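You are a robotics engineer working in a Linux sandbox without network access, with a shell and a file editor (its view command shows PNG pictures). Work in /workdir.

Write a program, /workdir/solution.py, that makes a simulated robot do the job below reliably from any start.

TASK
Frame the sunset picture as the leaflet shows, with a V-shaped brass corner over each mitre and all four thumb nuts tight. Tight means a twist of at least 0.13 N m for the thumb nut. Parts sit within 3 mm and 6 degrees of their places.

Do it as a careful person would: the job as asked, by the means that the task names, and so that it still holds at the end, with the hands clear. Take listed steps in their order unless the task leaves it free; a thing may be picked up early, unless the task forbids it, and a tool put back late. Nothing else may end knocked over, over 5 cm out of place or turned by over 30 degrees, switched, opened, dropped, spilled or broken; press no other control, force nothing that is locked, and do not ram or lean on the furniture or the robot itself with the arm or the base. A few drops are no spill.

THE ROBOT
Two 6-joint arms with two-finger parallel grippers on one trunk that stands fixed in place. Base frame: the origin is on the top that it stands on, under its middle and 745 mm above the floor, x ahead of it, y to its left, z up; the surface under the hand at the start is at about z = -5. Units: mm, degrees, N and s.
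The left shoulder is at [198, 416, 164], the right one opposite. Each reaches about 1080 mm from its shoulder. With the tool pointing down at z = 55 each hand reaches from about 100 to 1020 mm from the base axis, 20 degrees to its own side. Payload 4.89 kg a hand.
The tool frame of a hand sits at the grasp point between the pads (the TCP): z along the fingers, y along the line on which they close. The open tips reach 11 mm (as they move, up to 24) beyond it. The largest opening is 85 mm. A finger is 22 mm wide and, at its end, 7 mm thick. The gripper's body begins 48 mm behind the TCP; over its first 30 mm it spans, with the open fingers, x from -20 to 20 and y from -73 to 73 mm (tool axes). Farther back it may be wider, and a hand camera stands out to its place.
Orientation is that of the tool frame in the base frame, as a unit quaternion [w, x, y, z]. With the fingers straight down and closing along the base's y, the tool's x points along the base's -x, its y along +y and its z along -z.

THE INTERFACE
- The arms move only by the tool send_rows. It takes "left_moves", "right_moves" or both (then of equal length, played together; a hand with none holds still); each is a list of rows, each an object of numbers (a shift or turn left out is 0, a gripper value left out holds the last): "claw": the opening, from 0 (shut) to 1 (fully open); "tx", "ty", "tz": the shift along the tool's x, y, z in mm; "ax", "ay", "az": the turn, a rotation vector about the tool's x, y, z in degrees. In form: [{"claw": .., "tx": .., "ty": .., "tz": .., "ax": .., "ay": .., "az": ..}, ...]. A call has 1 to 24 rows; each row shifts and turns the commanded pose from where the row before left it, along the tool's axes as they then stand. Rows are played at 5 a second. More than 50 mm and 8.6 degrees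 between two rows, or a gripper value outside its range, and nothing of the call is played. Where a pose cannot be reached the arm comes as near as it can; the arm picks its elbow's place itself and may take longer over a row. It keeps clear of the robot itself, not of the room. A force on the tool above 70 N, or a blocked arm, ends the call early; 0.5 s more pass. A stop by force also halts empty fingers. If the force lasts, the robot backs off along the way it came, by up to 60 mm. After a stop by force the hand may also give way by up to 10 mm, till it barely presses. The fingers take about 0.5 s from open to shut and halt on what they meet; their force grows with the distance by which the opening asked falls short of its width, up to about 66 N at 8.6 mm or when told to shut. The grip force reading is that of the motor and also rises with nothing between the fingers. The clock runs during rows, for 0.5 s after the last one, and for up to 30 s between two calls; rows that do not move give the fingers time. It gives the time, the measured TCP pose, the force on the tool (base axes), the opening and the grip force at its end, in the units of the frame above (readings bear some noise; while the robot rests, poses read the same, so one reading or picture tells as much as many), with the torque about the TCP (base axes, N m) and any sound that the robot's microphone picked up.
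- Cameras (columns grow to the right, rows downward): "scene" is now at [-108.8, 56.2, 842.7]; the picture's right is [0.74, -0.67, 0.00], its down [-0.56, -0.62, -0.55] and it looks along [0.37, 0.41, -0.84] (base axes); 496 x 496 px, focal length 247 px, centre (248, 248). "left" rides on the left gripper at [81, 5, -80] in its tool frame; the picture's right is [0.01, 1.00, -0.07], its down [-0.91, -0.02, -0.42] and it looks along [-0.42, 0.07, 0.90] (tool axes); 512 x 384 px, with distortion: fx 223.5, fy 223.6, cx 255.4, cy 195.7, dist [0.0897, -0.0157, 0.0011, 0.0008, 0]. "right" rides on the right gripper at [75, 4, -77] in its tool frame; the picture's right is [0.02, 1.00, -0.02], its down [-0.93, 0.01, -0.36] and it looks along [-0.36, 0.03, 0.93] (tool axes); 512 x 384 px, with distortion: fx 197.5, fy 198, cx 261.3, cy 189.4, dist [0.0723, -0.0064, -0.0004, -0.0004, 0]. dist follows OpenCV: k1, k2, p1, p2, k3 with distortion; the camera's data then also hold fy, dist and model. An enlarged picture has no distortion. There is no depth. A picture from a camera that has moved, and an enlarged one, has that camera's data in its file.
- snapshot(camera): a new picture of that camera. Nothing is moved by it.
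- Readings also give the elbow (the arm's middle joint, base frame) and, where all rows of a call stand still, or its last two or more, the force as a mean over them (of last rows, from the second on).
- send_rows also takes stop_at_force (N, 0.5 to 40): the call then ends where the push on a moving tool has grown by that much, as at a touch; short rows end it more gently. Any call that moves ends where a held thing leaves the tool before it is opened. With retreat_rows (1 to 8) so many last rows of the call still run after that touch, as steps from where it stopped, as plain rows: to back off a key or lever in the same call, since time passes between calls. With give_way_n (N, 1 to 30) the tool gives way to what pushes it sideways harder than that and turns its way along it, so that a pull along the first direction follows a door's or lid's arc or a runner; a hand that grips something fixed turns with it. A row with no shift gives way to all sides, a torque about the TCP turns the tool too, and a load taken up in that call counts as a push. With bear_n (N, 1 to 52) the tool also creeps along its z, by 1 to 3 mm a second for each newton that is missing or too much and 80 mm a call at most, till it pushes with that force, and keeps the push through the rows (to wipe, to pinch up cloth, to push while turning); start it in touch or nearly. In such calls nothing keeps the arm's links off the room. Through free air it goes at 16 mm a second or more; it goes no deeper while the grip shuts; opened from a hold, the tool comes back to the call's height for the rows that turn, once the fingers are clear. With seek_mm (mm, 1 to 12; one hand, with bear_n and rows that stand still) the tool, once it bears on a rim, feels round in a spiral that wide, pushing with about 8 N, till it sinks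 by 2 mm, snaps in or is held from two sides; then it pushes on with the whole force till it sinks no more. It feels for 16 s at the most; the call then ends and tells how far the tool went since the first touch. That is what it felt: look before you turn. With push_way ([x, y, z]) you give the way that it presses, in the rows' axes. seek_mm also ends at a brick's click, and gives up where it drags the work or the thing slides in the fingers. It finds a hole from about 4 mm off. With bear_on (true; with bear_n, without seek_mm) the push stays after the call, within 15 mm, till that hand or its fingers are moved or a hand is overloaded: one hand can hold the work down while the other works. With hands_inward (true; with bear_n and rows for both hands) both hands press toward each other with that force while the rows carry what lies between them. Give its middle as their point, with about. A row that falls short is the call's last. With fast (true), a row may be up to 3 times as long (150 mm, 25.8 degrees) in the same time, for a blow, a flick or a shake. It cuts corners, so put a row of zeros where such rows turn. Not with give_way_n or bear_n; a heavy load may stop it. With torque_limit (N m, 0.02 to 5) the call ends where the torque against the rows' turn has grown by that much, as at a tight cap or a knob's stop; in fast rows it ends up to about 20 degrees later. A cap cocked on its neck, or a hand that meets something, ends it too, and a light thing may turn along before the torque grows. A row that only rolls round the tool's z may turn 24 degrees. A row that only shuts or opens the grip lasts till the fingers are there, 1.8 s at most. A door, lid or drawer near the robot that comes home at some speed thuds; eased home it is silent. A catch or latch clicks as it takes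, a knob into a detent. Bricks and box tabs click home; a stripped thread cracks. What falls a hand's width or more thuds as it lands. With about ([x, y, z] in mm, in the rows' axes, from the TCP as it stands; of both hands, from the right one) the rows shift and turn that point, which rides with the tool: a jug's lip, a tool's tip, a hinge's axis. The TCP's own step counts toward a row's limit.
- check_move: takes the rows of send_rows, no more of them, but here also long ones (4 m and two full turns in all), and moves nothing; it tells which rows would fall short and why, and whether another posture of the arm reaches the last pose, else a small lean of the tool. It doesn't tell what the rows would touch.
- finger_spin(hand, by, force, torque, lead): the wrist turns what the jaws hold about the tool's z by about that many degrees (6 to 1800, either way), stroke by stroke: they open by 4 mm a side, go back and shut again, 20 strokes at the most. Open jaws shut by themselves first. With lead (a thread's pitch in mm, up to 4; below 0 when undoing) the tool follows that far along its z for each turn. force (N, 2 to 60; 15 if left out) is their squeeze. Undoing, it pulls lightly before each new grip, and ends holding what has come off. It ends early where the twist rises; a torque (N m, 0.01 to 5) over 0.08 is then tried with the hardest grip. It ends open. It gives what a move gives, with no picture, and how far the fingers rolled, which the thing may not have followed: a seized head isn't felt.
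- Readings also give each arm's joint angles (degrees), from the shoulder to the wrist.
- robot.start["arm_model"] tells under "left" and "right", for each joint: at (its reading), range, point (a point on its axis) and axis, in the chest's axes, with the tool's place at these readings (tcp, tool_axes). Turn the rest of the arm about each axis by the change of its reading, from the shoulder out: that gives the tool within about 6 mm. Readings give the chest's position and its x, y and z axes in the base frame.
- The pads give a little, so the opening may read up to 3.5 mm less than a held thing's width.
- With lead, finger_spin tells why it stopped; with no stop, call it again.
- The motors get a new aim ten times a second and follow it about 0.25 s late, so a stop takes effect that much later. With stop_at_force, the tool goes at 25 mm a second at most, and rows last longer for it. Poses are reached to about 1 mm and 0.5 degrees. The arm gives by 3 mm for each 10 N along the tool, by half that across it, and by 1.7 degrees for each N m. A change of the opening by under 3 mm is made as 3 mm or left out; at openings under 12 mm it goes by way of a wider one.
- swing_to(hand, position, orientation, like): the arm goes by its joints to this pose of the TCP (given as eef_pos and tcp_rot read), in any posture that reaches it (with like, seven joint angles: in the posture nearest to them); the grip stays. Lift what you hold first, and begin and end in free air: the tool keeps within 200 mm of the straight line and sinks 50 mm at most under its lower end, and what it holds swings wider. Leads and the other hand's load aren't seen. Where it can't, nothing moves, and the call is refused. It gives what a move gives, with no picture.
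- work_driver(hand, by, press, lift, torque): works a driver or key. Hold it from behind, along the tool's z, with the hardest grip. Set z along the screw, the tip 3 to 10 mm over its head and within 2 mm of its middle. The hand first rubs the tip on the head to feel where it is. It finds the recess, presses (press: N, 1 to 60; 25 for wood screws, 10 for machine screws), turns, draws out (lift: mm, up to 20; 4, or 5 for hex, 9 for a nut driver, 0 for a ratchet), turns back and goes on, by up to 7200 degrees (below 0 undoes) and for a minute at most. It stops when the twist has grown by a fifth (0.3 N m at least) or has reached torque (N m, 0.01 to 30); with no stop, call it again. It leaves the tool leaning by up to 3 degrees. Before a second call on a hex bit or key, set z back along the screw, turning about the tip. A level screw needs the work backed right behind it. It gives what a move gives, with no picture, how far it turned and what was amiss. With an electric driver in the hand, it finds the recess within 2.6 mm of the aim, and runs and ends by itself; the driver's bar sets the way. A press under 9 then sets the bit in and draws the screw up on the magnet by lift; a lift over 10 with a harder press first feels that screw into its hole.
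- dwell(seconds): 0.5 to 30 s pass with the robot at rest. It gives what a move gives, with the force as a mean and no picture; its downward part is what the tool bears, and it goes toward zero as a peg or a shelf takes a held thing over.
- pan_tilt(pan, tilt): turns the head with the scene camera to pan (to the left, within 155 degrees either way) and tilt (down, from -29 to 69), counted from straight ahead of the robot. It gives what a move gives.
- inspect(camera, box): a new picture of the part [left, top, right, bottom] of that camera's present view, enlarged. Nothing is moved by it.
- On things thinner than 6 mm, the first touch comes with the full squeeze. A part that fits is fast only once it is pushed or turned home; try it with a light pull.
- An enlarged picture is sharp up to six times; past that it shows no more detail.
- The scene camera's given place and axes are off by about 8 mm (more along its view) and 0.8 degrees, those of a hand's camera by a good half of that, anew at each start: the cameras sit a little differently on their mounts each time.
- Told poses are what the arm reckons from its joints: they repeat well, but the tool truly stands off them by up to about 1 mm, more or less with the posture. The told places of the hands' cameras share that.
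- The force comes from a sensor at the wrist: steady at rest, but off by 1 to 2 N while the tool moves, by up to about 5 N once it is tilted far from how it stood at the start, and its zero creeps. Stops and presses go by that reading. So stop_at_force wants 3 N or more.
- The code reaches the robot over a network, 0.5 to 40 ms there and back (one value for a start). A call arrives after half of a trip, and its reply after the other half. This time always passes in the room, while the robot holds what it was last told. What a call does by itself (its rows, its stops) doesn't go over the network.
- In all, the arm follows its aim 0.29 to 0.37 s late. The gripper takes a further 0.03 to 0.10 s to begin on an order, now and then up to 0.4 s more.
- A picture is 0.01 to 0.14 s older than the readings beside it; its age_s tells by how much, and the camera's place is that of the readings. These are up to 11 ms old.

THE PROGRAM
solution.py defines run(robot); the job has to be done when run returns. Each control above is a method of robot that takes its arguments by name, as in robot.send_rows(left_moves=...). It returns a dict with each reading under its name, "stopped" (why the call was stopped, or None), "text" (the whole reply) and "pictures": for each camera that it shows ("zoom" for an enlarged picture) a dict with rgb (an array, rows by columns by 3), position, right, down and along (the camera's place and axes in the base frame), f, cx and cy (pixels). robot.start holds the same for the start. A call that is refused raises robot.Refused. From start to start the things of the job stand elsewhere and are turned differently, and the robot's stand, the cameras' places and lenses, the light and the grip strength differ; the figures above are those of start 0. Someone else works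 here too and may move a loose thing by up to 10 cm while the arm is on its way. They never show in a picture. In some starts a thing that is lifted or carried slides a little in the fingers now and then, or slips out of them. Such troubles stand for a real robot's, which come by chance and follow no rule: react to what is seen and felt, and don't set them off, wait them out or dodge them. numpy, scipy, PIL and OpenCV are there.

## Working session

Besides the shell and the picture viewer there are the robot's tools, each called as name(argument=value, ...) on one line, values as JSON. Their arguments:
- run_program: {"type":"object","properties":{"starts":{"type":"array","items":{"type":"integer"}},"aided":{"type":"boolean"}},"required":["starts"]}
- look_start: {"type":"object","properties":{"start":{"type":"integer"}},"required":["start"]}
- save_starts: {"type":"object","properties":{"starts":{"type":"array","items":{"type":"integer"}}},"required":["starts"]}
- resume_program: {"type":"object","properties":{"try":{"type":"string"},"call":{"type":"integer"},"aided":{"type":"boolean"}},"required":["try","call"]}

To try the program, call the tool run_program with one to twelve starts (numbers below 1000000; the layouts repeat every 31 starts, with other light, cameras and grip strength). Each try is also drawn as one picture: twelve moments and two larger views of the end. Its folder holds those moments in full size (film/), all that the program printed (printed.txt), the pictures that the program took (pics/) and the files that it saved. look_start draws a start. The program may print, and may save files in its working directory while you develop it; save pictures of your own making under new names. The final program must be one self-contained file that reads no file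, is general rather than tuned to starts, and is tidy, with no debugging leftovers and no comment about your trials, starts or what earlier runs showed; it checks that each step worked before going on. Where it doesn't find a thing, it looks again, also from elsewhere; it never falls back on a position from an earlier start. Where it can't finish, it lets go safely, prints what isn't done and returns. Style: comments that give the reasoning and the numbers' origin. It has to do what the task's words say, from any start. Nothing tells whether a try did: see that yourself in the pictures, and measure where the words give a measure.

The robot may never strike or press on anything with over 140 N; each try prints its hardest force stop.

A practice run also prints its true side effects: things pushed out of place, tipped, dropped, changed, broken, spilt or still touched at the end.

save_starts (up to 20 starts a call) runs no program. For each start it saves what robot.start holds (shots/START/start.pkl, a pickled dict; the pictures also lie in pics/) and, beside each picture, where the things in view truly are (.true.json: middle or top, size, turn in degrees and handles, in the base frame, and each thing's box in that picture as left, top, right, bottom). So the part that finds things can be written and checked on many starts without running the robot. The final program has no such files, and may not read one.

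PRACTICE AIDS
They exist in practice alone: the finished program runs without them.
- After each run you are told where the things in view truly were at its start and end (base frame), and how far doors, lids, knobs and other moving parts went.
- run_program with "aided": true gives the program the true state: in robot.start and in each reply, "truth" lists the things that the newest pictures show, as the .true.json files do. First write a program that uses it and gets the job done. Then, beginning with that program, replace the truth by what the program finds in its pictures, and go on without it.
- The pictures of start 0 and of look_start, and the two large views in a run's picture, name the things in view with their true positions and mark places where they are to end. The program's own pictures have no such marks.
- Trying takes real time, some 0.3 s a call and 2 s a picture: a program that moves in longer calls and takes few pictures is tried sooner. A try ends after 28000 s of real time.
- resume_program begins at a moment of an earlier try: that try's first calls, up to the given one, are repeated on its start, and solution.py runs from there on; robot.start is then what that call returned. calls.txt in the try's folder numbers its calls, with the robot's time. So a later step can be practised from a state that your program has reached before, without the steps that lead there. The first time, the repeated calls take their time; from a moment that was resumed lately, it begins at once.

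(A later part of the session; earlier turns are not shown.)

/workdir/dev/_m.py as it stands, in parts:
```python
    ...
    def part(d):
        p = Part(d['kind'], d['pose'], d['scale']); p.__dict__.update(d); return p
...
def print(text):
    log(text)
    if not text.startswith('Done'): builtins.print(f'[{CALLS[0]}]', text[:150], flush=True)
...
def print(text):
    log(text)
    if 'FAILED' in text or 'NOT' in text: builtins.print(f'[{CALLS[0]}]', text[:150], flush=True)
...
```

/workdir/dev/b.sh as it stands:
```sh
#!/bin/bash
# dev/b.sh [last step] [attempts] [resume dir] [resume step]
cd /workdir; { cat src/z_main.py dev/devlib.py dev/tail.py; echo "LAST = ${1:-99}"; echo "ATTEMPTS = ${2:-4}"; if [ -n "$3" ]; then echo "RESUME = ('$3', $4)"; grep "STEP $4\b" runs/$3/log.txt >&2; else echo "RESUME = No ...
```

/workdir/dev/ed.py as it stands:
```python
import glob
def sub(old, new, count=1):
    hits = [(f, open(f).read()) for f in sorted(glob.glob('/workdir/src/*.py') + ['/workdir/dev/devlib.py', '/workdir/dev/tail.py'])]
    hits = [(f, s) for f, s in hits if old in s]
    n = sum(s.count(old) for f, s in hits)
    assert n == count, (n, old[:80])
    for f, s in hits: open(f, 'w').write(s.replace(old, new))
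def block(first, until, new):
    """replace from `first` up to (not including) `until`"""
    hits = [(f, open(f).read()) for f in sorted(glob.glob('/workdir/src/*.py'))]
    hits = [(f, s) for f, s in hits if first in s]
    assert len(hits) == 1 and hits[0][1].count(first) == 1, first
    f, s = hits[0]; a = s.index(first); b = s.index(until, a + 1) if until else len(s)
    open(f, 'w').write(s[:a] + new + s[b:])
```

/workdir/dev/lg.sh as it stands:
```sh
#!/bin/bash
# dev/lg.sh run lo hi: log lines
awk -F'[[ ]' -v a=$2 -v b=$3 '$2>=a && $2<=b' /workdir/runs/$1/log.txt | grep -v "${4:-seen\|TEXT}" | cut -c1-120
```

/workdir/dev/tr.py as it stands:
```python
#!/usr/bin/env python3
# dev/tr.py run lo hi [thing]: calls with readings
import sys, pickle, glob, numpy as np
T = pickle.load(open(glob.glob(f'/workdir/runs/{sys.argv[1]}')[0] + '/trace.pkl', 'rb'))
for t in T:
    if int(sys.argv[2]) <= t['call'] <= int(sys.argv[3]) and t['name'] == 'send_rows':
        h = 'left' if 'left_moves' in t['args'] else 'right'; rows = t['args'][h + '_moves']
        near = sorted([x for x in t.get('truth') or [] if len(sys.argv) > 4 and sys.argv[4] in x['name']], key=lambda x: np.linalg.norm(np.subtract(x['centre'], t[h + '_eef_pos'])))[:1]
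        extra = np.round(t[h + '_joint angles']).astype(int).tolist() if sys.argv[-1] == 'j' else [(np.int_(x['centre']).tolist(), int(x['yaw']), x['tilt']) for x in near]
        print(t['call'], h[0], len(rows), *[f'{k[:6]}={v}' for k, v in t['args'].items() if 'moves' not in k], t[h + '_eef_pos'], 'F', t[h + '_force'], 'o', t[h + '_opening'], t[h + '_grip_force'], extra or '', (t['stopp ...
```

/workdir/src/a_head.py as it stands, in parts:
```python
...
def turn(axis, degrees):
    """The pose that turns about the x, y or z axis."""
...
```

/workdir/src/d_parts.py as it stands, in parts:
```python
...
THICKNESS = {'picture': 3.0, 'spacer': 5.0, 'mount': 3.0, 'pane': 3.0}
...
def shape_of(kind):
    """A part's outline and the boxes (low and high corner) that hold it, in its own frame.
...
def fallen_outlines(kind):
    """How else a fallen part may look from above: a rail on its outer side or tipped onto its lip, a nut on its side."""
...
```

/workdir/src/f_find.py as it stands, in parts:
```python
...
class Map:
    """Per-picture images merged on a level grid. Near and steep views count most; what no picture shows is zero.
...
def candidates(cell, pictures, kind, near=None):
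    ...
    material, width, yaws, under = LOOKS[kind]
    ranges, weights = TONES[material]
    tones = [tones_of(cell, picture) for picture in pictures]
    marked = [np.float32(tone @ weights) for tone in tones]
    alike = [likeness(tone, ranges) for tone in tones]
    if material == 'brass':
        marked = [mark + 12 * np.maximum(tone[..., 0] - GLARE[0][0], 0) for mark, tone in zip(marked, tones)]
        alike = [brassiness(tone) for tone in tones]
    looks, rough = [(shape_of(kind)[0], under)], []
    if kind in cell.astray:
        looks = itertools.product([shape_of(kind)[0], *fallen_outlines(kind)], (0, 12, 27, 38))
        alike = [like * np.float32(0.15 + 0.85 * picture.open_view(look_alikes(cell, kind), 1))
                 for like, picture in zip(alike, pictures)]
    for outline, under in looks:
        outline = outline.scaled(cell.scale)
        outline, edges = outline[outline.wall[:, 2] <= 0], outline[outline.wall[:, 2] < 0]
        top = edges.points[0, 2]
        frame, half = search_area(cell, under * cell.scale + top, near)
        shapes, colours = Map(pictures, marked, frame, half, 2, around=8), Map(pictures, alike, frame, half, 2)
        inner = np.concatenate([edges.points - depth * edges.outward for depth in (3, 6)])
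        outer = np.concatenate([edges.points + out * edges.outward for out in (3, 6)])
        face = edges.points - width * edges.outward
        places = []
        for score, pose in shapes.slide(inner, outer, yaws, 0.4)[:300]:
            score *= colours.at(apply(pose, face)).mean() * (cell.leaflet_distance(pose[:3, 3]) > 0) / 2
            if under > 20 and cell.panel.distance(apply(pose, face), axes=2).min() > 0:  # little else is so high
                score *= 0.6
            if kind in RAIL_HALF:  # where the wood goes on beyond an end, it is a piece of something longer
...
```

View /workdir/dev/m.png

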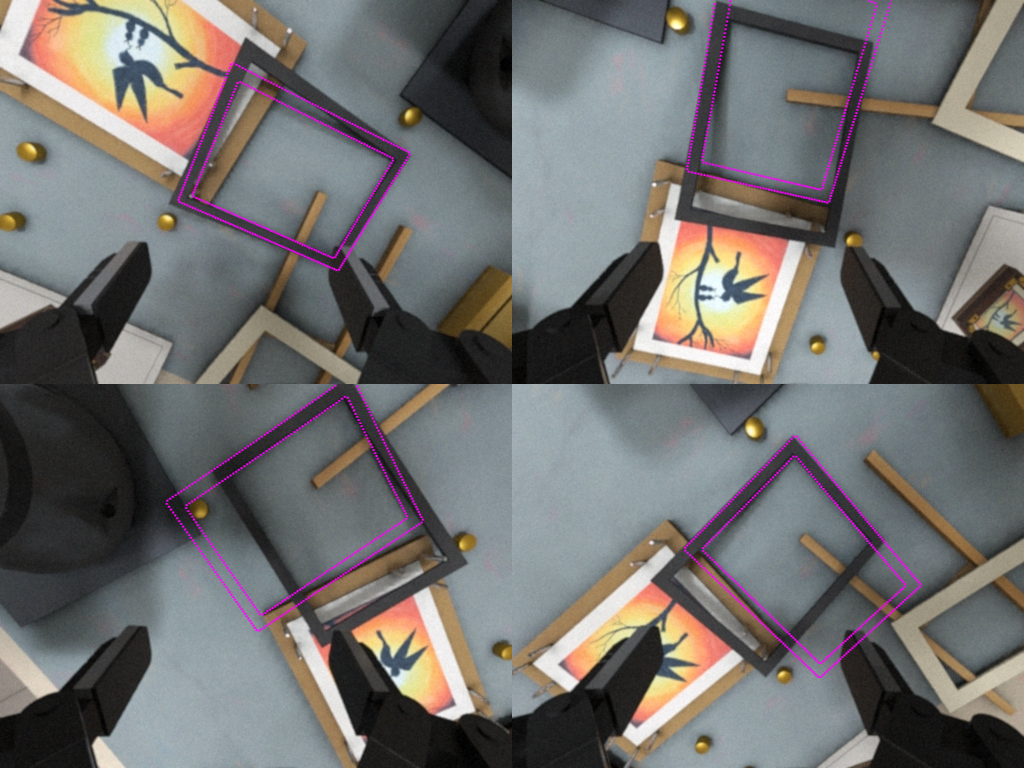

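```bash
cd /workdir && cat > /tmp/e4.py <<'EOF'
exec(open('/workdir/dev/ed.py').read())
sub("""    looks, rough = [(shape_of(kind)[0], under)], []
    if kind in cell.astray:
        looks = itertools.product([shape_of(kind)[0], *fallen_outlines(kind)], (0, 12, 27, 38))
""", """    looks, rough = [(shape_of(kind)[0], under, np.eye(4))], []
    if kind in cell.astray:
        looks = list(itertools.product([shape_of(kind)[0], *fallen_outlines(kind)], (0, 12, 27, 38), [np.eye(4)]))
        if kind in THICKNESS and near is not None:  # a sheet may slope from the studs down to the mat
            looks += [(shape_of(kind)[0], 22, turn('z', way) @ turn('x', 12) @ turn('z', -way)) for way in range(0, 360, 45)]
""")
sub("""    for outline, under in looks:
""", """    for outline, under, slope in looks:
""")
sub("""        shapes, colours = Map(pictures, marked, frame, half, 2, around=8), Map(pictures, alike, frame, half, 2)
""", """        shapes, colours = Map(pictures, marked, frame @ slope, half, 2, around=8), Map(pictures, alike, frame @ slope, half, 2)
""")
EOF
python3 /tmp/e4.py; sed -i 's/part = Part(m\[2\], f\[.pose.\], cell.scale); t0 = time.time()/t0 = time.time(); part = detect(cell, ps, m[2], f["pose"][:3, 3])[0][1]/' dev/t47.py; python3 dev/t47.py
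```

```text
187 193 0.97 0.97 [-0.6 -0.1  0.5] 0.5 1 7.9
190 148 0.92 0.92 [ 0.1  0.1 -0.3] 5.0 5 10.1
191 144 0.8 0.81 [-0.6 -0.2  1.2] 0.2 0 10.2
193 182 0.98 0.98 [0.4 0.1 0.5] 4.7 5 9.4
200 180 0.98 0.98 [ 0.2 -0.5  0.4] 0.3 0 9.0
200 217 0.99 0.99 [0.5 0.2 0.2] 0.2 0 9.3
200 267 1.0 1.0 [-0.2  0.2  0.2] 0.1 0 9.3
202 180 1.0 1.0 [-0.2  0.5 -0.1] 4.9 5 9.2
137 180 1.0 1.0 [-0.3 -0.1 -0.2] 0.3 0 9.5
154 145 0.8 0.78 [-0.5  0.6 -0.5] 5.7 6 10.3
182 154 0.38 0.38 [  5.4   6.9 -24.9] 6.6 0 10.1
182 186 0.85 0.85 [-1.   0.6 -0.1] 0.1 0 10.8
189 152 0.4 0.99 [-0.4  0.3  0.1] 13.1 13 10.5
189 178 0.4 0.97 [-0.6  0.1 -0.4] 12.8 13 10.6
189 203 0.41 0.98 [-0.3  0.3  0.1] 12.9 13 10.5
189 229 0.38 0.98 [-0.6  0.  -0.4] 12.9 13 10.1
189 261 0.41 0.91 [-0.5  0.2 -0.1] 13.0 13 10.0
```

```bash
cd /workdir && cat > /tmp/e5.py <<'EOF'
exec(open('/workdir/dev/ed.py').read())
block("    if tip > 1 and part.kind in cell.astray:", "    height = spread / 4", "")
EOF
python3 /tmp/e5.py; python3 dev/t47.py | tail -9; dev/b.sh 99 9
```

```text
137 180 1.0 1.0 [-0.3 -0.1 -0.2] 0.3 0 8.7
154 145 0.8 0.78 [-0.5  0.6 -0.5] 5.7 6 9.8
182 154 0.38 0.36 [  5.4   7.  -24.7] 6.5 0 10.1
182 186 0.85 0.85 [-1.   0.6 -0.1] 0.1 0 9.8
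189 152 0.4 0.99 [-0.4  0.3  0.1] 13.1 13 9.8
189 178 0.4 0.97 [-0.6  0.1 -0.3] 12.8 13 9.7
189 203 0.41 0.98 [-0.3  0.3  0.1] 12.9 13 9.4
189 229 0.38 0.98 [-0.6  0.  -0.4] 12.9 13 9.0
189 261 0.41 0.91 [-0.5  0.2 -0.1] 13.0 13 9.1
2639 solution.py
```

run_program(starts=[310,311,312,313,314,315,316,317,318,319], aided=true)

```text
start 310: the program ran to its end; ended at 1997 s after 1191 calls; force stops 0; side effects: none; picture: runs/041_start310/film.png
truly, at the start (base frame, mm): frame back panel middle [211.0, 660.0, 21.0], turned 88.0 degrees; sunset picture middle [259.0, 1066.0, 80.0], turned -178.0 degrees; black spacer middle [193.0, 929.0, 4.0], turned -80.0 degrees; cream window mount middle [367.0, 912.0, 9.0], turned -83.0 degrees; clear pane middle [257.0, 1113.0, 80.0], turned -178.0 degrees; long frame rail middle [309.0, 315.0, 7.0], turned -177.0 degrees; short frame rail middle [282.0, 366.0, 7.0], turned 6.0 degrees; long frame rail middle [316.0, 440.0, 7.0], turned 14.0 degrees; short frame rail middle [269.0, 488.0, 7.0], turned -174.0 degrees; brass corner middle [245.0, 212.0, 10.0], turned -75.0 degrees; brass corner middle [318.0, 231.0, 10.0], turned -74.0 degrees; brass corner middle [393.0, 258.0, 10.0], turned 91.0 degrees; brass corner middle [471.0, 276.0, 10.0], turned 104.0 degrees; thumb nut middle [436.0, 702.0, 2.0], turned 47.0 degrees; thumb nut middle [356.0, 710.0, 2.0], turned -148.0 degrees; thumb nut middle [340.0, 595.0, 2.0], turned -86.0 degrees
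truly, at the end (base frame, mm): frame back panel middle [184.0, 734.0, 21.0], turned 74.0 degrees; sunset picture middle [183.0, 734.0, 11.0], turned -106.0 degrees; cream window mount middle [184.0, 734.0, 19.0], turned 74.0 degrees; clear pane middle [184.0, 733.0, 23.0], turned 74.0 degrees; long frame rail middle [102.0, 757.0, 21.0], turned -106.0 degrees; short frame rail middle [153.0, 626.0, 21.0], turned -16.0 degrees; long frame rail middle [266.0, 711.0, 21.0], turned 74.0 degrees; short frame rail middle [214.0, 841.0, 21.0], turned 164.0 degrees; brass corner middle [147.0, 838.0, 34.0], turned -105.0 degrees; brass corner middle [98.0, 665.0, 34.0], turned -15.0 degrees; brass corner middle [270.0, 804.0, 34.0], turned 164.0 degrees; brass corner middle [221.0, 630.0, 34.0], turned 74.0 degrees; thumb nut middle [75.0, 652.0, 44.0], turned -162.0 degrees; thumb nut middle [233.0, 607.0, 44.0], turned 2.0 degrees; thumb nut middle [134.0, 861.0, 44.0], turned 114.0 degrees; thumb nut middle [292.0, 816.0, 44.0], turned 145.0 degrees
truly, parts that move: light switch rocker turns from -7 (shut) to 7 (open) degrees: 7 at the start, 7 to 7 on the way, 7 at the end
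[210] Trouble with a long rail: the left arm: stopped in row 8 (left hand): the held thing left the tool; the commanded pose is now the measured one.
[232] Trouble with a long rail: the long rail is not where it seemed to be.
[253] Trouble with a long rail: the fingers missed the fallen long rail.
[275] Trouble with a long rail: the fingers missed the fallen long rail.
[299] Trouble with a long rail: the fingers missed the fallen long rail.
[321] Trouble with a long rail: the fingers missed the fallen long rail.
[343] Trouble with a long rail: the fingers missed the fallen long rail.
[475] Trouble with a long rail: no long rail is in sight.
[495] Trouble with a long rail: no long rail is in sight.
[691] Trouble with a brass corner: the left arm: stopped in row 7 (left hand): the held thing left the tool; the commanded pose is now the measured one.
end step 19 sim 1997 real 3149 cpu 437

start 311: the program ran to its end; ended at 2005 s after 1255 calls; force stops 0; side effects: none; picture: runs/041_start311/film.png
truly, at the start (base frame, mm): frame back panel middle [220.0, 27.0, 18.0], turned -7.0 degrees; sunset picture middle [283.0, 461.0, 72.0], turned -175.0 degrees; black spacer middle [255.0, 288.0, 3.0], turned -83.0 degrees; cream window mount middle [444.0, 295.0, 7.0], turned -96.0 degrees; long frame rail middle [299.0, -293.0, 5.0], turned 3.0 degrees; short frame rail middle [366.0, -231.0, 5.0], turned 1.0 degrees; long frame rail middle [324.0, -187.0, 5.0], turned 5.0 degrees; short frame rail middle [378.0, -116.0, 5.0], turned 21.0 degrees; brass corner middle [287.0, -401.0, 9.0], turned -66.0 degrees; brass corner middle [361.0, -385.0, 9.0], turned 108.0 degrees; brass corner middle [434.0, -363.0, 9.0], turned 89.0 degrees;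 thumb nut middle [478.0, 47.0, 1.0], turned -77.0 degrees; thumb nut middle [388.0, 8.0, 1.0], turned 107.0 degrees; thumb nut middle [392.0, 95.0, 1.0], turned 150.0 degrees; thumb nut middle [472.0, 153.0, 1.0], turned 52.0 degrees; framing leaflet middle [634.0, 4.0, 122.0], turned -85.0 degrees
truly, at the end (base frame, mm): frame back panel middle [221.0, 26.0, 18.0], turned -7.0 degrees; sunset picture middle [220.0, 26.0, 9.0], turned 173.0 degrees; cream window mount middle [221.0, 26.0, 17.0], turned 173.0 degrees; clear pane middle [220.0, 25.0, 19.0], turned 173.0 degrees; long frame rail middle [211.0, -51.0, 18.0], turned -7.0 degrees; short frame rail middle [321.0, 13.0, 18.0], turned 83.0 degrees; long frame rail middle [231.0, 102.0, 18.0], turned 173.0 degrees; short frame rail middle [121.0, 38.0, 18.0], turned -97.0 degrees; brass corner middle [294.0, -40.0, 30.0], turned 83.0 degrees; brass corner middle [147.0, 93.0, 30.0], turned -97.0 degrees; brass corner middle [133.0, -22.0, 30.0], turned -7.0 degrees; brass corner middle [308.0, 73.0, 30.0], turned 172.0 degrees; thumb nut middle [327.0, 88.0, 38.0], turned -141.0 degrees; thumb nut middle [115.0, -36.0, 38.0], turned 52.0 degrees; thumb nut middle [133.0, 111.0, 38.0], turned 86.0 degrees
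truly, parts that move: door lever turns from 0 (shut) to 40 (open) degrees: -0 at the start, -0 to -0 on the way, -0 at the end; light switch rocker turns from -7 (shut) to 7 (open) degrees: 7 at the start, 7 to 7 on the way, 7 at the end
[180] Trouble with the window mount: the left arm: stopped in row 6 (left hand): the held thing left the tool; the commanded pose is now the measured one.
[283] Trouble with a long rail: the long rail is not down on its seat.
[319] Trouble with a long rail: the fingers missed the fallen long rail.
[342] Trouble with a long rail: the fingers missed the fallen long rail.
[368] Trouble with a long rail: the left arm: stopped in row 8 (left hand): the held thing left the tool; the commanded pose is now the measured one.
[467] Trouble with a long rail: the fingers met something beside the long rail.
[480] Trouble with a long rail: the fingers met something beside the long rail.
[502] Trouble with a long rail: the fingers met something beside the long rail.
[547] Trouble with a long rail: the left arm: stopped in row 5 (left hand): the held thing left the tool; the commanded pose is now the measured one.
[791] Trouble with a brass corner: the right arm: stopped in row 8 (right hand): the held thing left the tool; the commanded pose is now the measured one.
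end step 19 sim 2005 real 3057 cpu 217

start 312: the program ran to its end; ended at 1357 s after 873 calls; force stops 0; side effects: none; picture: runs/041_start312/film.png
truly, at the start (base frame, mm): frame back panel middle [375.0, 185.0, 24.0], turned -91.0 degrees; sunset picture middle [371.0, 630.0, 83.0], turned -4.0 degrees; black spacer middle [484.0, 449.0, 13.0], turned 89.0 degrees; cream window mount middle [327.0, 433.0, 12.0], turned 90.0 degrees; clear pane middle [367.0, 583.0, 83.0], turned -4.0 degrees; long frame rail middle [146.0, -146.0, 10.0], turned 164.0 degrees; short frame rail middle [211.0, -76.0, 10.0], turned 157.0 degrees; long frame rail middle [419.0, -176.0, 10.0], turned -10.0 degrees; short frame rail middle [330.0, 25.0, 10.0], turned -180.0 degrees; brass corner middle [150.0, -219.0, 12.0], turned -104.0 degrees; brass corner middle [219.0, -239.0, 12.0], turned 88.0 degrees; brass corner middle [289.0, -268.0, 12.0], turned -112.0 degrees; brass corner middle [370.0, -297.0, 12.0], turned 92.0 degrees; thumb nut middle [387.0, -68.0, 6.0], turned 70.0 degrees; thumb nut middle [400.0, -110.0, 6.0], turned -124.0 degrees; thumb nut middle [504.0, -73.0, 6.0], turned 77.0 degrees
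truly, at the end (base frame, mm): frame back panel middle [374.0, 184.0, 24.0], turned -92.0 degrees; sunset picture middle [374.0, 184.0, 15.0], turned -91.0 degrees; cream window mount middle [374.0, 185.0, 23.0], turned 88.0 degrees; clear pane middle [374.0, 184.0, 26.0], turned 88.0 degrees; long frame rail middle [459.0, 182.0, 24.0], turned 88.0 degrees; short frame rail middle [377.0, 295.0, 24.0], turned 178.0 degrees; long frame rail middle [289.0, 186.0, 24.0], turned -92.0 degrees; short frame rail middle [371.0, 74.0, 24.0], turned -2.0 degrees; brass corner middle [435.0, 94.0, 38.0], turned 88.0 degrees; brass corner middle [314.0, 274.0, 38.0], turned -92.0 degrees; brass corner middle [440.0, 271.0, 38.0], turned 179.0 degrees; brass corner middle [308.0, 97.0, 38.0], turned -1.0 degrees; thumb nut middle [452.0, 75.0, 47.0], turned -128.0 degrees; thumb nut middle [459.0, 289.0, 47.0], turned 39.0 degrees; thumb nut middle [290.0, 79.0, 47.0], turned -177.0 degrees; thumb nut middle [296.0, 294.0, 47.0], turned -73.0 degrees
[679] Trouble with a thumb nut: the left arm: a pose is out of reach.
end step 19 sim 1357 real 2202 cpu 78

start 313: the program ran to its end; ended at 2480 s after 1143 calls; force stops 0; side effects: none; picture: runs/041_start313/film.png
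truly, at the start (base frame, mm): frame back panel middle [268.0, 107.0, 18.0], turned -90.0 degrees; sunset picture middle [293.0, 548.0, 73.0], turned 2.0 degrees; black spacer middle [307.0, 415.0, 6.0], turned -79.0 degrees; cream window mount middle [497.0, 419.0, 7.0], turned -95.0 degrees; long frame rail middle [350.0, -46.0, 5.0], turned 3.0 degrees; short frame rail middle [334.0, -182.0, 5.0], turned -6.0 degrees; long frame rail middle [360.0, -96.0, 5.0], turned 1.0 degrees; short frame rail middle [113.0, -76.0, 5.0], turned -85.0 degrees; brass corner middle [190.0, -298.0, 9.0], turned -82.0 degrees; brass corner middle [269.0, -297.0, 9.0], turned -74.0 degrees; brass corner middle [352.0, -296.0, 9.0], turned -77.0 degrees; brass corner middle [445.0, -297.0, 9.0], turned -90.0 degrees; thumb nut middle [471.0, 67.0, 1.0], turned 93.0 degrees; thumb nut middle [392.0, 195.0, 1.0], turned -40.0 degrees; thumb nut middle [397.0, 57.0, 1.0], turned -128.0 degrees; framing leaflet middle [619.0, 74.0, 121.0], turned -88.0 degrees
truly, at the end (base frame, mm): frame back panel middle [268.0, 221.0, 18.0], turned -88.0 degrees; sunset picture middle [269.0, 197.0, 23.0], turned -88.0 degrees; black spacer middle [292.0, 434.0, 6.0], turned -88.0 degrees; cream window mount middle [498.0, 428.0, 7.0], turned -100.0 degrees; long frame rail middle [351.0, 109.0, 5.0], turned 2.0 degrees; short frame rail middle [334.0, -182.0, 5.0], turned -6.0 degrees; long frame rail middle [360.0, -89.0, 1.0], turned 2.0 degrees; short frame rail middle [113.0, -76.0, 5.0], turned -85.0 degrees; brass corner middle [190.0, -298.0, 9.0], turned -82.0 degrees; brass corner middle [269.0, -297.0, 9.0], turned -74.0 degrees; brass corner middle [352.0, -296.0, 9.0], turned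 -77.0 degrees; brass corner middle [445.0, -297.0, 9.0], turned -90.0 degrees; thumb nut middle [474.0, 70.0, 1.0], turned 85.0 degrees; thumb nut middle [392.0, 195.0, 1.0], turned -40.0 degrees; thumb nut middle [395.0, 120.0, 1.0], turned -125.0 degrees
truly, parts that move: light switch rocker turns from -7 (shut) to 7 (open) degrees: 7 at the start, 7 to 7 on the way, 7 at the end
[222] Trouble with the picture: the picture does not lie flat.
[335] Trouble with the picture: the picture does not lie flat.
[454] Trouble with the picture: the picture does not lie flat.
[568] Trouble with the picture: the picture does not lie flat.
[681] Trouble with the picture: the picture does not lie flat.
[794] Trouble with the picture: the picture does not lie flat.
[907] Trouble with the picture: the picture does not lie flat.
[1024] Trouble with the picture: the picture does not lie flat.
[1138] Trouble with the picture: the picture does not lie flat.
[1139] NOT DONE from step 2
end step 2 sim 2480 real 2547 cpu 100

start 314: the program ran to its end; ended at 1319 s after 879 calls; force stops 0; side effects: none; picture: runs/041_start314/film.png
truly, at the start (base frame, mm): frame back panel middle [298.0, 21.0, 23.0], turned 68.0 degrees; sunset picture middle [345.0, 534.0, 77.0], turned -6.0 degrees; black spacer middle [226.0, 363.0, 12.0], turned -112.0 degrees; cream window mount middle [421.0, 318.0, 14.0], turned -107.0 degrees; clear pane middle [340.0, 491.0, 77.0], turned -6.0 degrees; long frame rail middle [288.0, -209.0, 10.0], turned 174.0 degrees; short frame rail middle [119.0, -90.0, 10.0], turned -107.0 degrees; long frame rail middle [322.0, -168.0, 10.0], turned -6.0 degrees; short frame rail middle [353.0, -288.0, 10.0], turned -16.0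 degrees; brass corner middle [245.0, -351.0, 13.0], turned 88.0 degrees; brass corner middle [325.0, -369.0, 13.0], turned -93.0 degrees; brass corner middle [404.0, -386.0, 13.0], turned -78.0 degrees; thumb nut middle [436.0, 47.0, 6.0], turned -61.0 degrees; thumb nut middle [435.0, 157.0, 6.0], turned -5.0 degrees; thumb nut middle [437.0, -227.0, 6.0], turned 125.0 degrees; framing leaflet middle [592.0, -26.0, 136.0], turned -96.0 degrees
truly, at the end (base frame, mm): frame back panel middle [298.0, 19.0, 23.0], turned 68.0 degrees; sunset picture middle [298.0, 19.0, 14.0], turned -112.0 degrees; cream window mount middle [298.0, 19.0, 21.0], turned -112.0 degrees; clear pane middle [297.0, 19.0, 24.0], turned -112.0 degrees; long frame rail middle [226.0, 49.0, 23.0], turned -112.0 degrees; short frame rail middle [336.0, 113.0, 23.0], turned 158.0 degrees; long frame rail middle [369.0, -10.0, 23.0], turned 68.0 degrees; short frame rail middle [259.0, -75.0, 23.0], turned -22.0 degrees; brass corner middle [213.0, -34.0, 35.0], turned -22.0 degrees; brass corner middle [275.0, 117.0, 35.0], turned -112.0 degrees; brass corner middle [320.0, -78.0, 35.0], turned 68.0 degrees; brass corner middle [382.0, 73.0, 35.0], turned 158.0 degrees; thumb nut middle [191.0, -44.0, 44.0], turned 42.0 degrees; thumb nut middle [329.0, -100.0, 44.0], turned -46.0 degrees; thumb nut middle [404.0, 82.0, 44.0], turned -22.0 degrees
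truly, parts that move: light switch rocker turns from -7 (shut) to 7 (open) degrees: 7 at the start, 7 to 7 on the way, 7 at the end
[224] Trouble with a long rail: the long rail has moved.
[463] Trouble with a brass corner: the left arm: stopped in row 14 (left hand): the held thing left the tool; the commanded pose is now the measured one.
end step 19 sim 1319 real 2177 cpu 100

start 315: the program ran to its end; ended at 1410 s after 913 calls; force stops 0; side effects: none; picture: runs/041_start315/film.png
truly, at the start (base frame, mm): frame back panel middle [295.0, 126.0, 21.0], turned -89.0 degrees; sunset picture middle [294.0, 527.0, 80.0], turned 180.0 degrees; black spacer middle [243.0, 396.0, 11.0], turned -91.0 degrees; cream window mount middle [434.0, 384.0, 10.0], turned -88.0 degrees; long frame rail middle [181.0, -263.0, 7.0], turned 178.0 degrees; short frame rail middle [341.0, -32.0, 7.0], turned -2.0 degrees; long frame rail middle [296.0, -100.0, 7.0], turned -7.0 degrees; short frame rail middle [228.0, -162.0, 7.0], turned -178.0 degrees; brass corner middle [199.0, -371.0, 10.0], turned -82.0 degrees; brass corner middle [275.0, -356.0, 10.0], turned 116.0 degrees; brass corner middle [362.0, -352.0, 10.0], turned -83.0 degrees; brass corner middle [437.0, -345.0, 10.0], turned 94.0 degrees; thumb nut middle [439.0, 29.0, 3.0], turned -57.0 degrees; thumb nut middle [468.0, 231.0, 3.0], turned 35.0 degrees; thumb nut middle [433.0, 103.0, 3.0], turned 117.0 degrees; framing leaflet middle [603.0, 43.0, 133.0], turned -90.0 degrees
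truly, at the end (base frame, mm): frame back panel middle [294.0, 125.0, 21.0], turned -90.0 degrees; sunset picture middle [294.0, 125.0, 11.0], turned -90.0 degrees; cream window mount middle [294.0, 125.0, 20.0], turned -90.0 degrees; clear pane middle [294.0, 126.0, 23.0], turned 90.0 degrees; long frame rail middle [209.0, 125.0, 21.0], turned -90.0 degrees; short frame rail middle [295.0, 235.0, 21.0], turned 180.0 degrees; long frame rail middle [379.0, 125.0, 21.0], turned 90.0 degrees; short frame rail middle [294.0, 14.0, 21.0], turned 0.0 degrees; brass corner middle [231.0, 215.0, 34.0], turned -89.0 degrees; brass corner middle [357.0, 36.0, 34.0], turned 90.0 degrees; brass corner middle [231.0, 36.0, 34.0], turned 0.0 degrees; brass corner middle [358.0, 215.0, 34.0], turned -180.0 degrees; thumb nut middle [213.0, 18.0, 43.0], turned -71.0 degrees; thumb nut middle [375.0, 233.0, 43.0], turned -5.0 degrees; thumb nut middle [375.0, 18.0, 43.0], turned -105.0 degrees
truly, parts that move: light switch rocker turns from -7 (shut) to 7 (open) degrees: 7 at the start, 7 to 7 on the way, 7 at the end
[135] Trouble with the spacer: the spacer is not where it seemed to be.
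[209] Trouble with the window mount: the left arm: stopped in row 7 (left hand): the held thing left the tool; the commanded pose is now the measured one.
[730] Trouble with a thumb nut: the right arm: stopped in row 6 (right hand): the held thing left the tool; the commanded pose is now the measured one.
end step 19 sim 1410 real 2053 cpu 129

start 316: the program ran to its end; ended at 1538 s after 945 calls; force stops 0; side effects: none; picture: runs/041_start316/film.png
truly, at the start (base frame, mm): frame back panel middle [264.0, 324.0, 20.0], turned -82.0 degrees; sunset picture middle [283.0, 695.0, 73.0], turned 3.0 degrees; cream window mount middle [399.0, 559.0, 10.0], turned -76.0 degrees; long frame rail middle [258.0, 133.0, 7.0], turned -2.0 degrees; short frame rail middle [320.0, -72.0, 7.0], turned -172.0 degrees; long frame rail middle [288.0, 25.0, 7.0], turned 11.0 degrees; short frame rail middle [119.0, -31.0, 7.0], turned 117.0 degrees; brass corner middle [231.0, -138.0, 11.0], turned -89.0 degrees; brass corner middle [318.0, -137.0, 11.0], turned -83.0 degrees; brass corner middle [401.0, -134.0, 11.0], turned -84.0 degrees; brass corner middle [484.0, -135.0, 11.0], turned 80.0 degrees; thumb nut middle [453.0, 389.0, 4.0], turned -114.0 degrees; thumb nut middle [455.0, 201.0, 4.0], turned -111.0 degrees; thumb nut middle [483.0, 35.0, 4.0], turned -179.0 degrees; thumb nut middle [595.0, -86.0, 4.0], turned -91.0 degrees; framing leaflet middle [611.0, 165.0, 125.0], turned -87.0 degrees
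truly, at the end (base frame, mm): frame back panel middle [350.0, 276.0, 20.0], turned -105.0 degrees; sunset picture middle [349.0, 275.0, 11.0], turned -105.0 degrees; cream window mount middle [350.0, 275.0, 19.0], turned -105.0 degrees; clear pane middle [350.0, 276.0, 21.0], turned 74.0 degrees; long frame rail middle [277.0, 296.0, 20.0], turned -105.0 degrees; short frame rail middle [323.0, 181.0, 20.0], turned -16.0 degrees; long frame rail middle [423.0, 255.0, 20.0], turned 75.0 degrees; short frame rail middle [376.0, 371.0, 20.0], turned 165.0 degrees; brass corner middle [274.0, 214.0, 32.0], turned -17.0 degrees; brass corner middle [317.0, 368.0, 32.0], turned -105.0 degrees; brass corner middle [425.0, 338.0, 32.0], turned 165.0 degrees; brass corner middle [383.0, 184.0, 32.0], turned 75.0 degrees; thumb nut middle [445.0, 349.0, 40.0], turned -113.0 degrees; thumb nut middle [254.0, 202.0, 40.0], turned 82.0 degrees; thumb nut middle [305.0, 387.0, 40.0], turned -97.0 degrees
truly, parts that move: light switch rocker turns from -7 (shut) to 7 (open) degrees: 7 at the start, 7 to 7 on the way, 7 at the end
[262] Trouble with a long rail: the long rail is not down on its seat.
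[289] Trouble with a long rail: the fingers missed the fallen long rail.
end step 19 sim 1538 real 2398 cpu 286

start 317: the program ran to its end; ended at 1508 s after 971 calls; force stops 0; side effects: none; picture: runs/041_start317/film.png
truly, at the start (base frame, mm): frame back panel middle [358.0, 67.0, 22.0], turned -98.0 degrees; sunset picture middle [400.0, 505.0, 80.0], turned -7.0 degrees; black spacer middle [295.0, 348.0, 13.0], turned -107.0 degrees; cream window mount middle [462.0, 319.0, 12.0], turned -101.0 degrees; clear pane middle [395.0, 459.0, 80.0], turned -7.0 degrees; long frame rail middle [330.0, -213.0, 9.0], turned -15.0 degrees; short frame rail middle [304.0, -94.0, 9.0], turned 6.0 degrees; long frame rail middle [353.0, -170.0, 9.0], turned -13.0 degrees; short frame rail middle [309.0, -284.0, 9.0], turned 0.0 degrees; brass corner middle [254.0, -354.0, 13.0], turned -100.0 degrees; brass corner middle [324.0, -370.0, 13.0], turned -105.0 degrees; brass corner middle [402.0, -378.0, 13.0], turned 61.0 degrees; brass corner middle [477.0, -399.0, 13.0], turned 66.0 degrees; thumb nut middle [501.0, 107.0, 5.0], turned -167.0 degrees; thumb nut middle [451.0, -149.0, 5.0], turned -101.0 degrees; framing leaflet middle [643.0, -59.0, 136.0], turned -97.0 degrees
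truly, at the end (base frame, mm): frame back panel middle [355.0, 68.0, 22.0], turned -98.0 degrees; sunset picture middle [356.0, 68.0, 13.0], turned -98.0 degrees; cream window mount middle [356.0, 67.0, 21.0], turned -98.0 degrees; clear pane middle [356.0, 68.0, 24.0], turned 82.0 degrees; long frame rail middle [274.0, 80.0, 22.0], turned -98.0 degrees; short frame rail middle [340.0, -38.0, 22.0], turned -8.0 degrees; long frame rail middle [437.0, 55.0, 22.0], turned 82.0 degrees; short frame rail middle [371.0, 174.0, 22.0], turned 172.0 degrees; brass corner middle [404.0, -26.0, 35.0], turned 82.0 degrees; brass corner middle [429.0, 145.0, 35.0], turned 172.0 degrees; brass corner middle [282.0, -9.0, 35.0], turned -8.0 degrees; brass corner middle [307.0, 163.0, 35.0], turned -98.0 degrees; thumb nut middle [449.0, 160.0, 44.0], turned 33.0 degrees; thumb nut middle [262.0, -24.0, 44.0], turned -122.0 degrees; thumb nut middle [292.0, 183.0, 44.0], turned -75.0 degrees; thumb nut middle [418.0, -47.0, 44.0], turned 107.0 degrees
[177] Trouble with the window mount: the left arm: stopped in row 5 (left hand): the held thing left the tool; the commanded pose is now the measured one.
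[323] Trouble with a short rail: the left arm: stopped in row 5 (left hand): the held thing left the tool; the commanded pose is now the measured one.
end step 19 sim 1508 real 2324 cpu 123

start 318: the program ran to its end; ended at 1435 s after 861 calls; force stops 0; side effects: none; picture: runs/041_start318/film.png
truly, at the start (base frame, mm): frame back panel middle [255.0, 203.0, 20.0], turned -6.0 degrees; sunset picture middle [294.0, 630.0, 77.0], turned -177.0 degrees; black spacer middle [248.0, 508.0, 9.0], turned -86.0 degrees; cream window mount middle [448.0, 502.0, 8.0], turned -82.0 degrees; clear pane middle [292.0, 675.0, 77.0], turned -177.0 degrees; long frame rail middle [335.0, -142.0, 6.0], turned 13.0 degrees; short frame rail middle [365.0, -4.0, 6.0], turned -176.0 degrees; long frame rail middle [377.0, -53.0, 6.0], turned 4.0 degrees; short frame rail middle [331.0, 58.0, 6.0], turned 16.0 degrees; brass corner middle [129.0, -244.0, 9.0], turned 118.0 degrees; brass corner middle [211.0, -236.0, 9.0], turned -80.0 degrees; brass corner middle [286.0, -226.0, 9.0], turned -82.0 degrees; brass corner middle [370.0, -213.0, 9.0], turned 122.0 degrees; thumb nut middle [465.0, 164.0, 2.0], turned -69.0 degrees; thumb nut middle [426.0, 276.0, 2.0], turned 138.0 degrees; thumb nut middle [500.0, 48.0, 2.0], turned 161.0 degrees
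truly, at the end (base frame, mm): frame back panel middle [242.0, 161.0, 20.0], turned 0.0 degrees; sunset picture middle [242.0, 161.0, 10.0], turned 180.0 degrees; cream window mount middle [242.0, 161.0, 18.0], turned 0.0 degrees; clear pane middle [242.0, 162.0, 21.0], turned -180.0 degrees; long frame rail middle [242.0, 243.0, 20.0], turned -180.0 degrees; short frame rail middle [136.0, 161.0, 20.0], turned -90.0 degrees; long frame rail middle [242.0, 79.0, 20.0], turned 0.0 degrees; short frame rail middle [348.0, 162.0, 20.0], turned 91.0 degrees; brass corner middle [157.0, 99.0, 33.0], turned 0.0 degrees; brass corner middle [328.0, 100.0, 33.0], turned 90.0 degrees; brass corner middle [156.0, 221.0, 33.0], turned -90.0 degrees; brass corner middle [327.0, 223.0, 33.0], turned -179.0 degrees; thumb nut middle [139.0, 82.0, 41.0], turned -100.0 degrees; thumb nut middle [345.0, 240.0, 41.0], turned 145.0 degrees; thumb nut middle [139.0, 239.0, 41.0], turned 38.0 degrees; thumb nut middle [346.0, 83.0, 41.0], turned -70.0 degrees
truly, parts that move: light switch rocker turns from -7 (shut) to 7 (open) degrees: 7 at the start, 7 to 7 on the way, 7 at the end
end step 19 sim 1435 real 2152 cpu 101

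start 319: the program ran to its end; ended at 1322 s after 886 calls; force stops 0; side effects: none; picture: runs/041_start319/film.png
truly, at the start (base frame, mm): frame back panel middle [257.0, 62.0, 20.0], turned -177.0 degrees; sunset picture middle [298.0, 529.0, 74.0], turned -180.0 degrees; black spacer middle [446.0, 399.0, 10.0], turned 70.0 degrees; cream window mount middle [269.0, 394.0, 9.0], turned 91.0 degrees; long frame rail middle [279.0, -177.0, 7.0], turned 179.0 degrees; short frame rail middle [317.0, -223.0, 7.0], turned -2.0 degrees; long frame rail middle [386.0, -84.0, 7.0], turned 20.0 degrees; short frame rail middle [33.0, -190.0, 7.0], turned -121.0 degrees; brass corner middle [257.0, -281.0, 10.0], turned -105.0 degrees; brass corner middle [337.0, -294.0, 10.0], turned -86.0 degrees; brass corner middle [417.0, -298.0, 10.0], turned 91.0 degrees; brass corner middle [494.0, -302.0, 10.0], turned 109.0 degrees; thumb nut middle [404.0, 216.0, 3.0], turned 35.0 degrees; thumb nut middle [352.0, 185.0, 3.0], turned -173.0 degrees; thumb nut middle [486.0, 36.0, 3.0], turned -165.0 degrees; light switch rocker middle [704.0, 390.0, 450.0], turned to 7.0 degrees (shut -7.0, open 7.0)
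truly, at the end (base frame, mm): frame back panel middle [258.0, 62.0, 20.0], turned -178.0 degrees; sunset picture middle [258.0, 62.0, 11.0], turned -178.0 degrees; cream window mount middle [258.0, 62.0, 18.0], turned 2.0 degrees; clear pane middle [258.0, 62.0, 21.0], turned 2.0 degrees; long frame rail middle [260.0, -16.0, 20.0], turned 2.0 degrees; short frame rail middle [360.0, 64.0, 20.0], turned 92.0 degrees; long frame rail middle [256.0, 139.0, 20.0], turned -179.0 degrees; short frame rail middle [157.0, 59.0, 20.0], turned -88.0 degrees; brass corner middle [178.0, 2.0, 32.0], turned 2.0 degrees; brass corner middle [342.0, 6.0, 32.0], turned 92.0 degrees; brass corner middle [175.0, 118.0, 32.0], turned -89.0 degrees; brass corner middle [338.0, 123.0, 32.0], turned -179.0 degrees; thumb nut middle [355.0, 139.0, 41.0], turned 179.0 degrees; thumb nut middle [359.0, -10.0, 41.0], turned -35.0 degrees; thumb nut middle [158.0, 134.0, 41.0], turned 10.0 degrees; thumb nut middle [162.0, -15.0, 41.0], turned -20.0 degrees
truly, parts that move: light switch rocker turns from -7 (shut) to 7 (open) degrees: 7 at the start, 7 to 7 on the way, 7 at the end
end step 19 sim 1322 real 2347 cpu 76
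```

```bash
cd /workdir; python3 dev/ev.py 041; grep -n "STEP 2" runs/041_start313/log.txt; dev/lg.sh 041_start313 80 140 | head -40; python3 dev/pp.py 041_start313 t picture 80 200 | head; python3 dev/pp.py 041_start313 t panel 80 200 | head
```

```text
041_start310 layout 0 good 15 off [] troubles 10 sim 1996.6
041_start311 layout 1 good 15 off [] troubles 10 sim 2005.3
041_start312 layout 2 good 15 off [] troubles 1 sim 1356.8
041_start313 layout 3 good 0 off ['picture 28/0/9', 'spacer 214/0/4', 'mount 310/12/0', 'pane 376/120/90'] troubles 9 sim 2479.8
041_start314 layout 4 good 15 off [] troubles 2 sim 1318.8
041_start315 layout 5 good 15 off [] troubles 3 sim 1409.6
041_start316 layout 6 good 15 off [] troubles 2 sim 1538.0
041_start317 layout 7 good 15 off [] troubles 2 sim 1507.7
041_start318 layout 8 good 15 off [] troubles 0 sim 1434.7
041_start319 layout 9 good 15 off [] troubles 0 sim 1321.7
27:[84 152s] STEP 2 the picture
[84 152s] calibration right 9 [ 0.69 -0.24  0.72  0.19 -0.1  -0.44 -0.37 -0.26 -0.5  -0.41  0.97 -0.02] 0.96
[84 152s] Done: measuring the right camera.
[84 152s] STEP 2 the picture
[93 170s] picture [ 292.3  546.6   73.1 -177.    90. ] 0.65
[93 170s] printed -19.64 wood 0.92
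[93 170s] plans [(17, 1, 0, -1), (17, -1, 0, -1), (16, 1, 0, -1)]
[96 180s] grip picture 2.7 2.9
[100 186s] panel [ 0.66  0.2  -0.07] 0.98
[101 186s] peaks [34.75] [85.63] 2.22 85.63
[105 194s] foot short 10.65
[112 207s] touch 11.13 0
[115 213s] touch 11.03 0
[124 234s] panel [-4.   -0.71  1.42] 0.78
[126 239s] touch 11.83 0
[129 244s] touch 11.63 0
[138 263s] panel [-0.22  0.06  0.01] 0.79
[140 268s] touch 11.83 0
100 [((206, 138, 120), -90, 90)]
124 [((268, 78, 23), -89, 9)]
152 [((267, 108, 23), -89, 9)]
166 [((268, 108, 23), -89, 9)]
124 [((268, 103, 18), -89, 0)]
152 [((267, 133, 18), -89, 0)]
```

```bash
cd /workdir && python3 dev/pp.py 041_start313 100 101 124 -c 3 -s 0.9; python3 dev/tr.py 041_start313 94 110 | cut -c1-200; grep -h -A1 "peaks" runs/03[4-9]_*/log.txt runs/04*/log.txt | grep -v "^--" | paste - - | sed -e 's/\[[0-9]* [0-9]*s\]//g' | awk '{print}' | python3 -c "
import sys,re
out=[]
for l in sys.stdin:
    m=re.search(r'peaks \[(.*?)\].*short (\S+)',l)
    if m: out.append((float((m[1].split() or [0])[-1]),round(float(m[2]),1)))
print(sorted(out))"
```

```text
94 l 24 [330.8, 550.2, 194.7] F [-0.5, 0.2, 0.6] o 29.9 0.0  
95 l 9 stop_a=5 [330.6, 550.1, 152.3] F [-1.0, 0.1, 0.2] o 29.9 0.1  
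96 l 1 [330.7, 549.8, 152.4] F [-0.3, -0.7, 1.0] o 2.7 87.2  
97 l 5 [331.0, 549.8, 191.8] F [-0.4, 0.4, -0.7] o 2.7 87.0  
98 l 17 [206.1, 103.0, 203.3] F [-0.4, 0.3, -0.9] o 2.7 86.9  
99 l 1 [206.1, 103.2, 203.3] F [-0.5, 0.4, -0.6] o 2.7 87.2  
102 l 7 [308.8, 46.4, 176.7] F [-0.7, 0.2, 0.5] o 2.7 87.6  
103 l 1 [309.0, 47.0, 169.1] F [-0.5, 0.3, 0.7] o 2.7 87.1  
104 l 3 [309.9, 46.5, 168.8] F [-0.5, 0.2, 0.7] o 2.7 87.1  
105 l 17 stop_a=3 [289.8, 47.1, 140.8] F [-0.3, 0.1, 0.9] o 2.7 87.7  row 14: the force on the tool changed by as m
106 l 3 [289.5, 46.1, 140.4] F [-0.5, -0.3, 1.4] o 38.1 0.2  
107 l 15 [334.2, 47.7, 51.1] F [1.1, 3.7, 6.0] o 38.4 0.4  
108 l 5 stop_a=3 [334.0, 47.6, 51.0] F [-0.7, 2.1, 4.0] o 38.4 0.2  row 2: the force on the tool changed by as mu
109 l 6 [341.1, 46.2, 51.9] F [-5.4, -0.1, 3.4] o 38.1 0.0  
110 l 2 [371.2, 46.5, 92.5] F [-0.6, 0.2, 1.0] o 38.1 0.4  
[(34.75, 10.7), (53.0, 0.5), (56.25, 0.8), (56.25, 1.7), (56.25, 5.4), (56.5, -0.1), (56.5, 0.1), (56.5, 0.1), (56.5, 0.7), (56.75, -0.5), (56.75, -0.1), (57.0, -0.9), (57.0, -0.7), (57.0, -0.1), (57.0, -0.0), (57.0, 0.3), (57.0, 0.7), (57.25, -0.3), (57.25, -0.1), (57.25, -0.1), (57.25, -0.1), (57.25, 0.1), (57.25, 0.5), (57.25, 1.1), (57.5, -1.5), (57.5, -0.5), (57.5, -0.3), (57.5, 0.1), (57.5, 0.7), (57.75, -1.0), (57.75, -0.7), (57.75, -0.4), (57.75, 0.1), (57.75, 0.4), (57.75, 0.4), (57.75, 0.5), (57.75, 0.5), (57.75, 0.6), (57.75, 0.7), (57.75, 0.8), (57.75, 1.1), (57.75, 1.2), (58.0, -0.4), (58.0, -0.3), (58.0, 0.3), (58.0, 0.8), (58.0, 1.1), (58.0, 6.9), (58.25, -0.8), (58.25, -0.8), (58.25, -0.1), (58.25, -0.0), (58.25, 0.1), (58.25, 0.3), (58.25, 0.3), (58.25, 0.5), (58.25, 0.6), (58.25, 0.7), (58.5, -0.4), (58.5, -0.3), (58.5, -0.2), (58.5, 0.0), (58.5, 0.0), (58.5, 0.3),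 (58.5, 0.7), (58.75, -0.3), (58.75, 0.1), (58.75, 0.2), (58.75, 0.3), (58.75, 1.0), (58.75, 1.1), (59.0, 0.1), (59.0, 0.3), (59.0, 0.3), (59.0, 1.1), (59.25, -0.7), (59.25, -0.5), (59.25, 0.0), (59.25, 0.2), (59.25, 0.5), (59.25, 0.5), (59.25, 0.7), (59.25, 0.8), (59.25, 3.8), (59.75, -0.5), (59.75, 0.1), (59.75, 0.4), (59.75, 0.4), (59.75, 0.5), (59.75, 1.1), (60.0, 0.4), (60.0, 1.3), (60.25, -0.1), (60.25, 0.3), (60.5, -0.9), (60.5, 0.1), (60.5, 0.7), (60.75, 0.3), (60.75, 3.0), (61.0, 0.3), (61.25, 13.2), (61.5, 0.3), (62.25, 3.7), (63.0, 1.1), (63.0, 5.1), (63.25, 0.9), (63.25, 2.6), (64.0, 5.3), (64.25, 3.8), (64.25, 7.7), (64.5, 3.9), (64.5, 7.3), (65.0, 9.5), (65.25, 3.4), (65.5, 2.8), (66.0, 4.4), (66.75, 9.6), (67.0, 5.6), (68.5, 0.9), (73.0, 39.2), (74.25, 5.7), (75.0, 35.9)]
```

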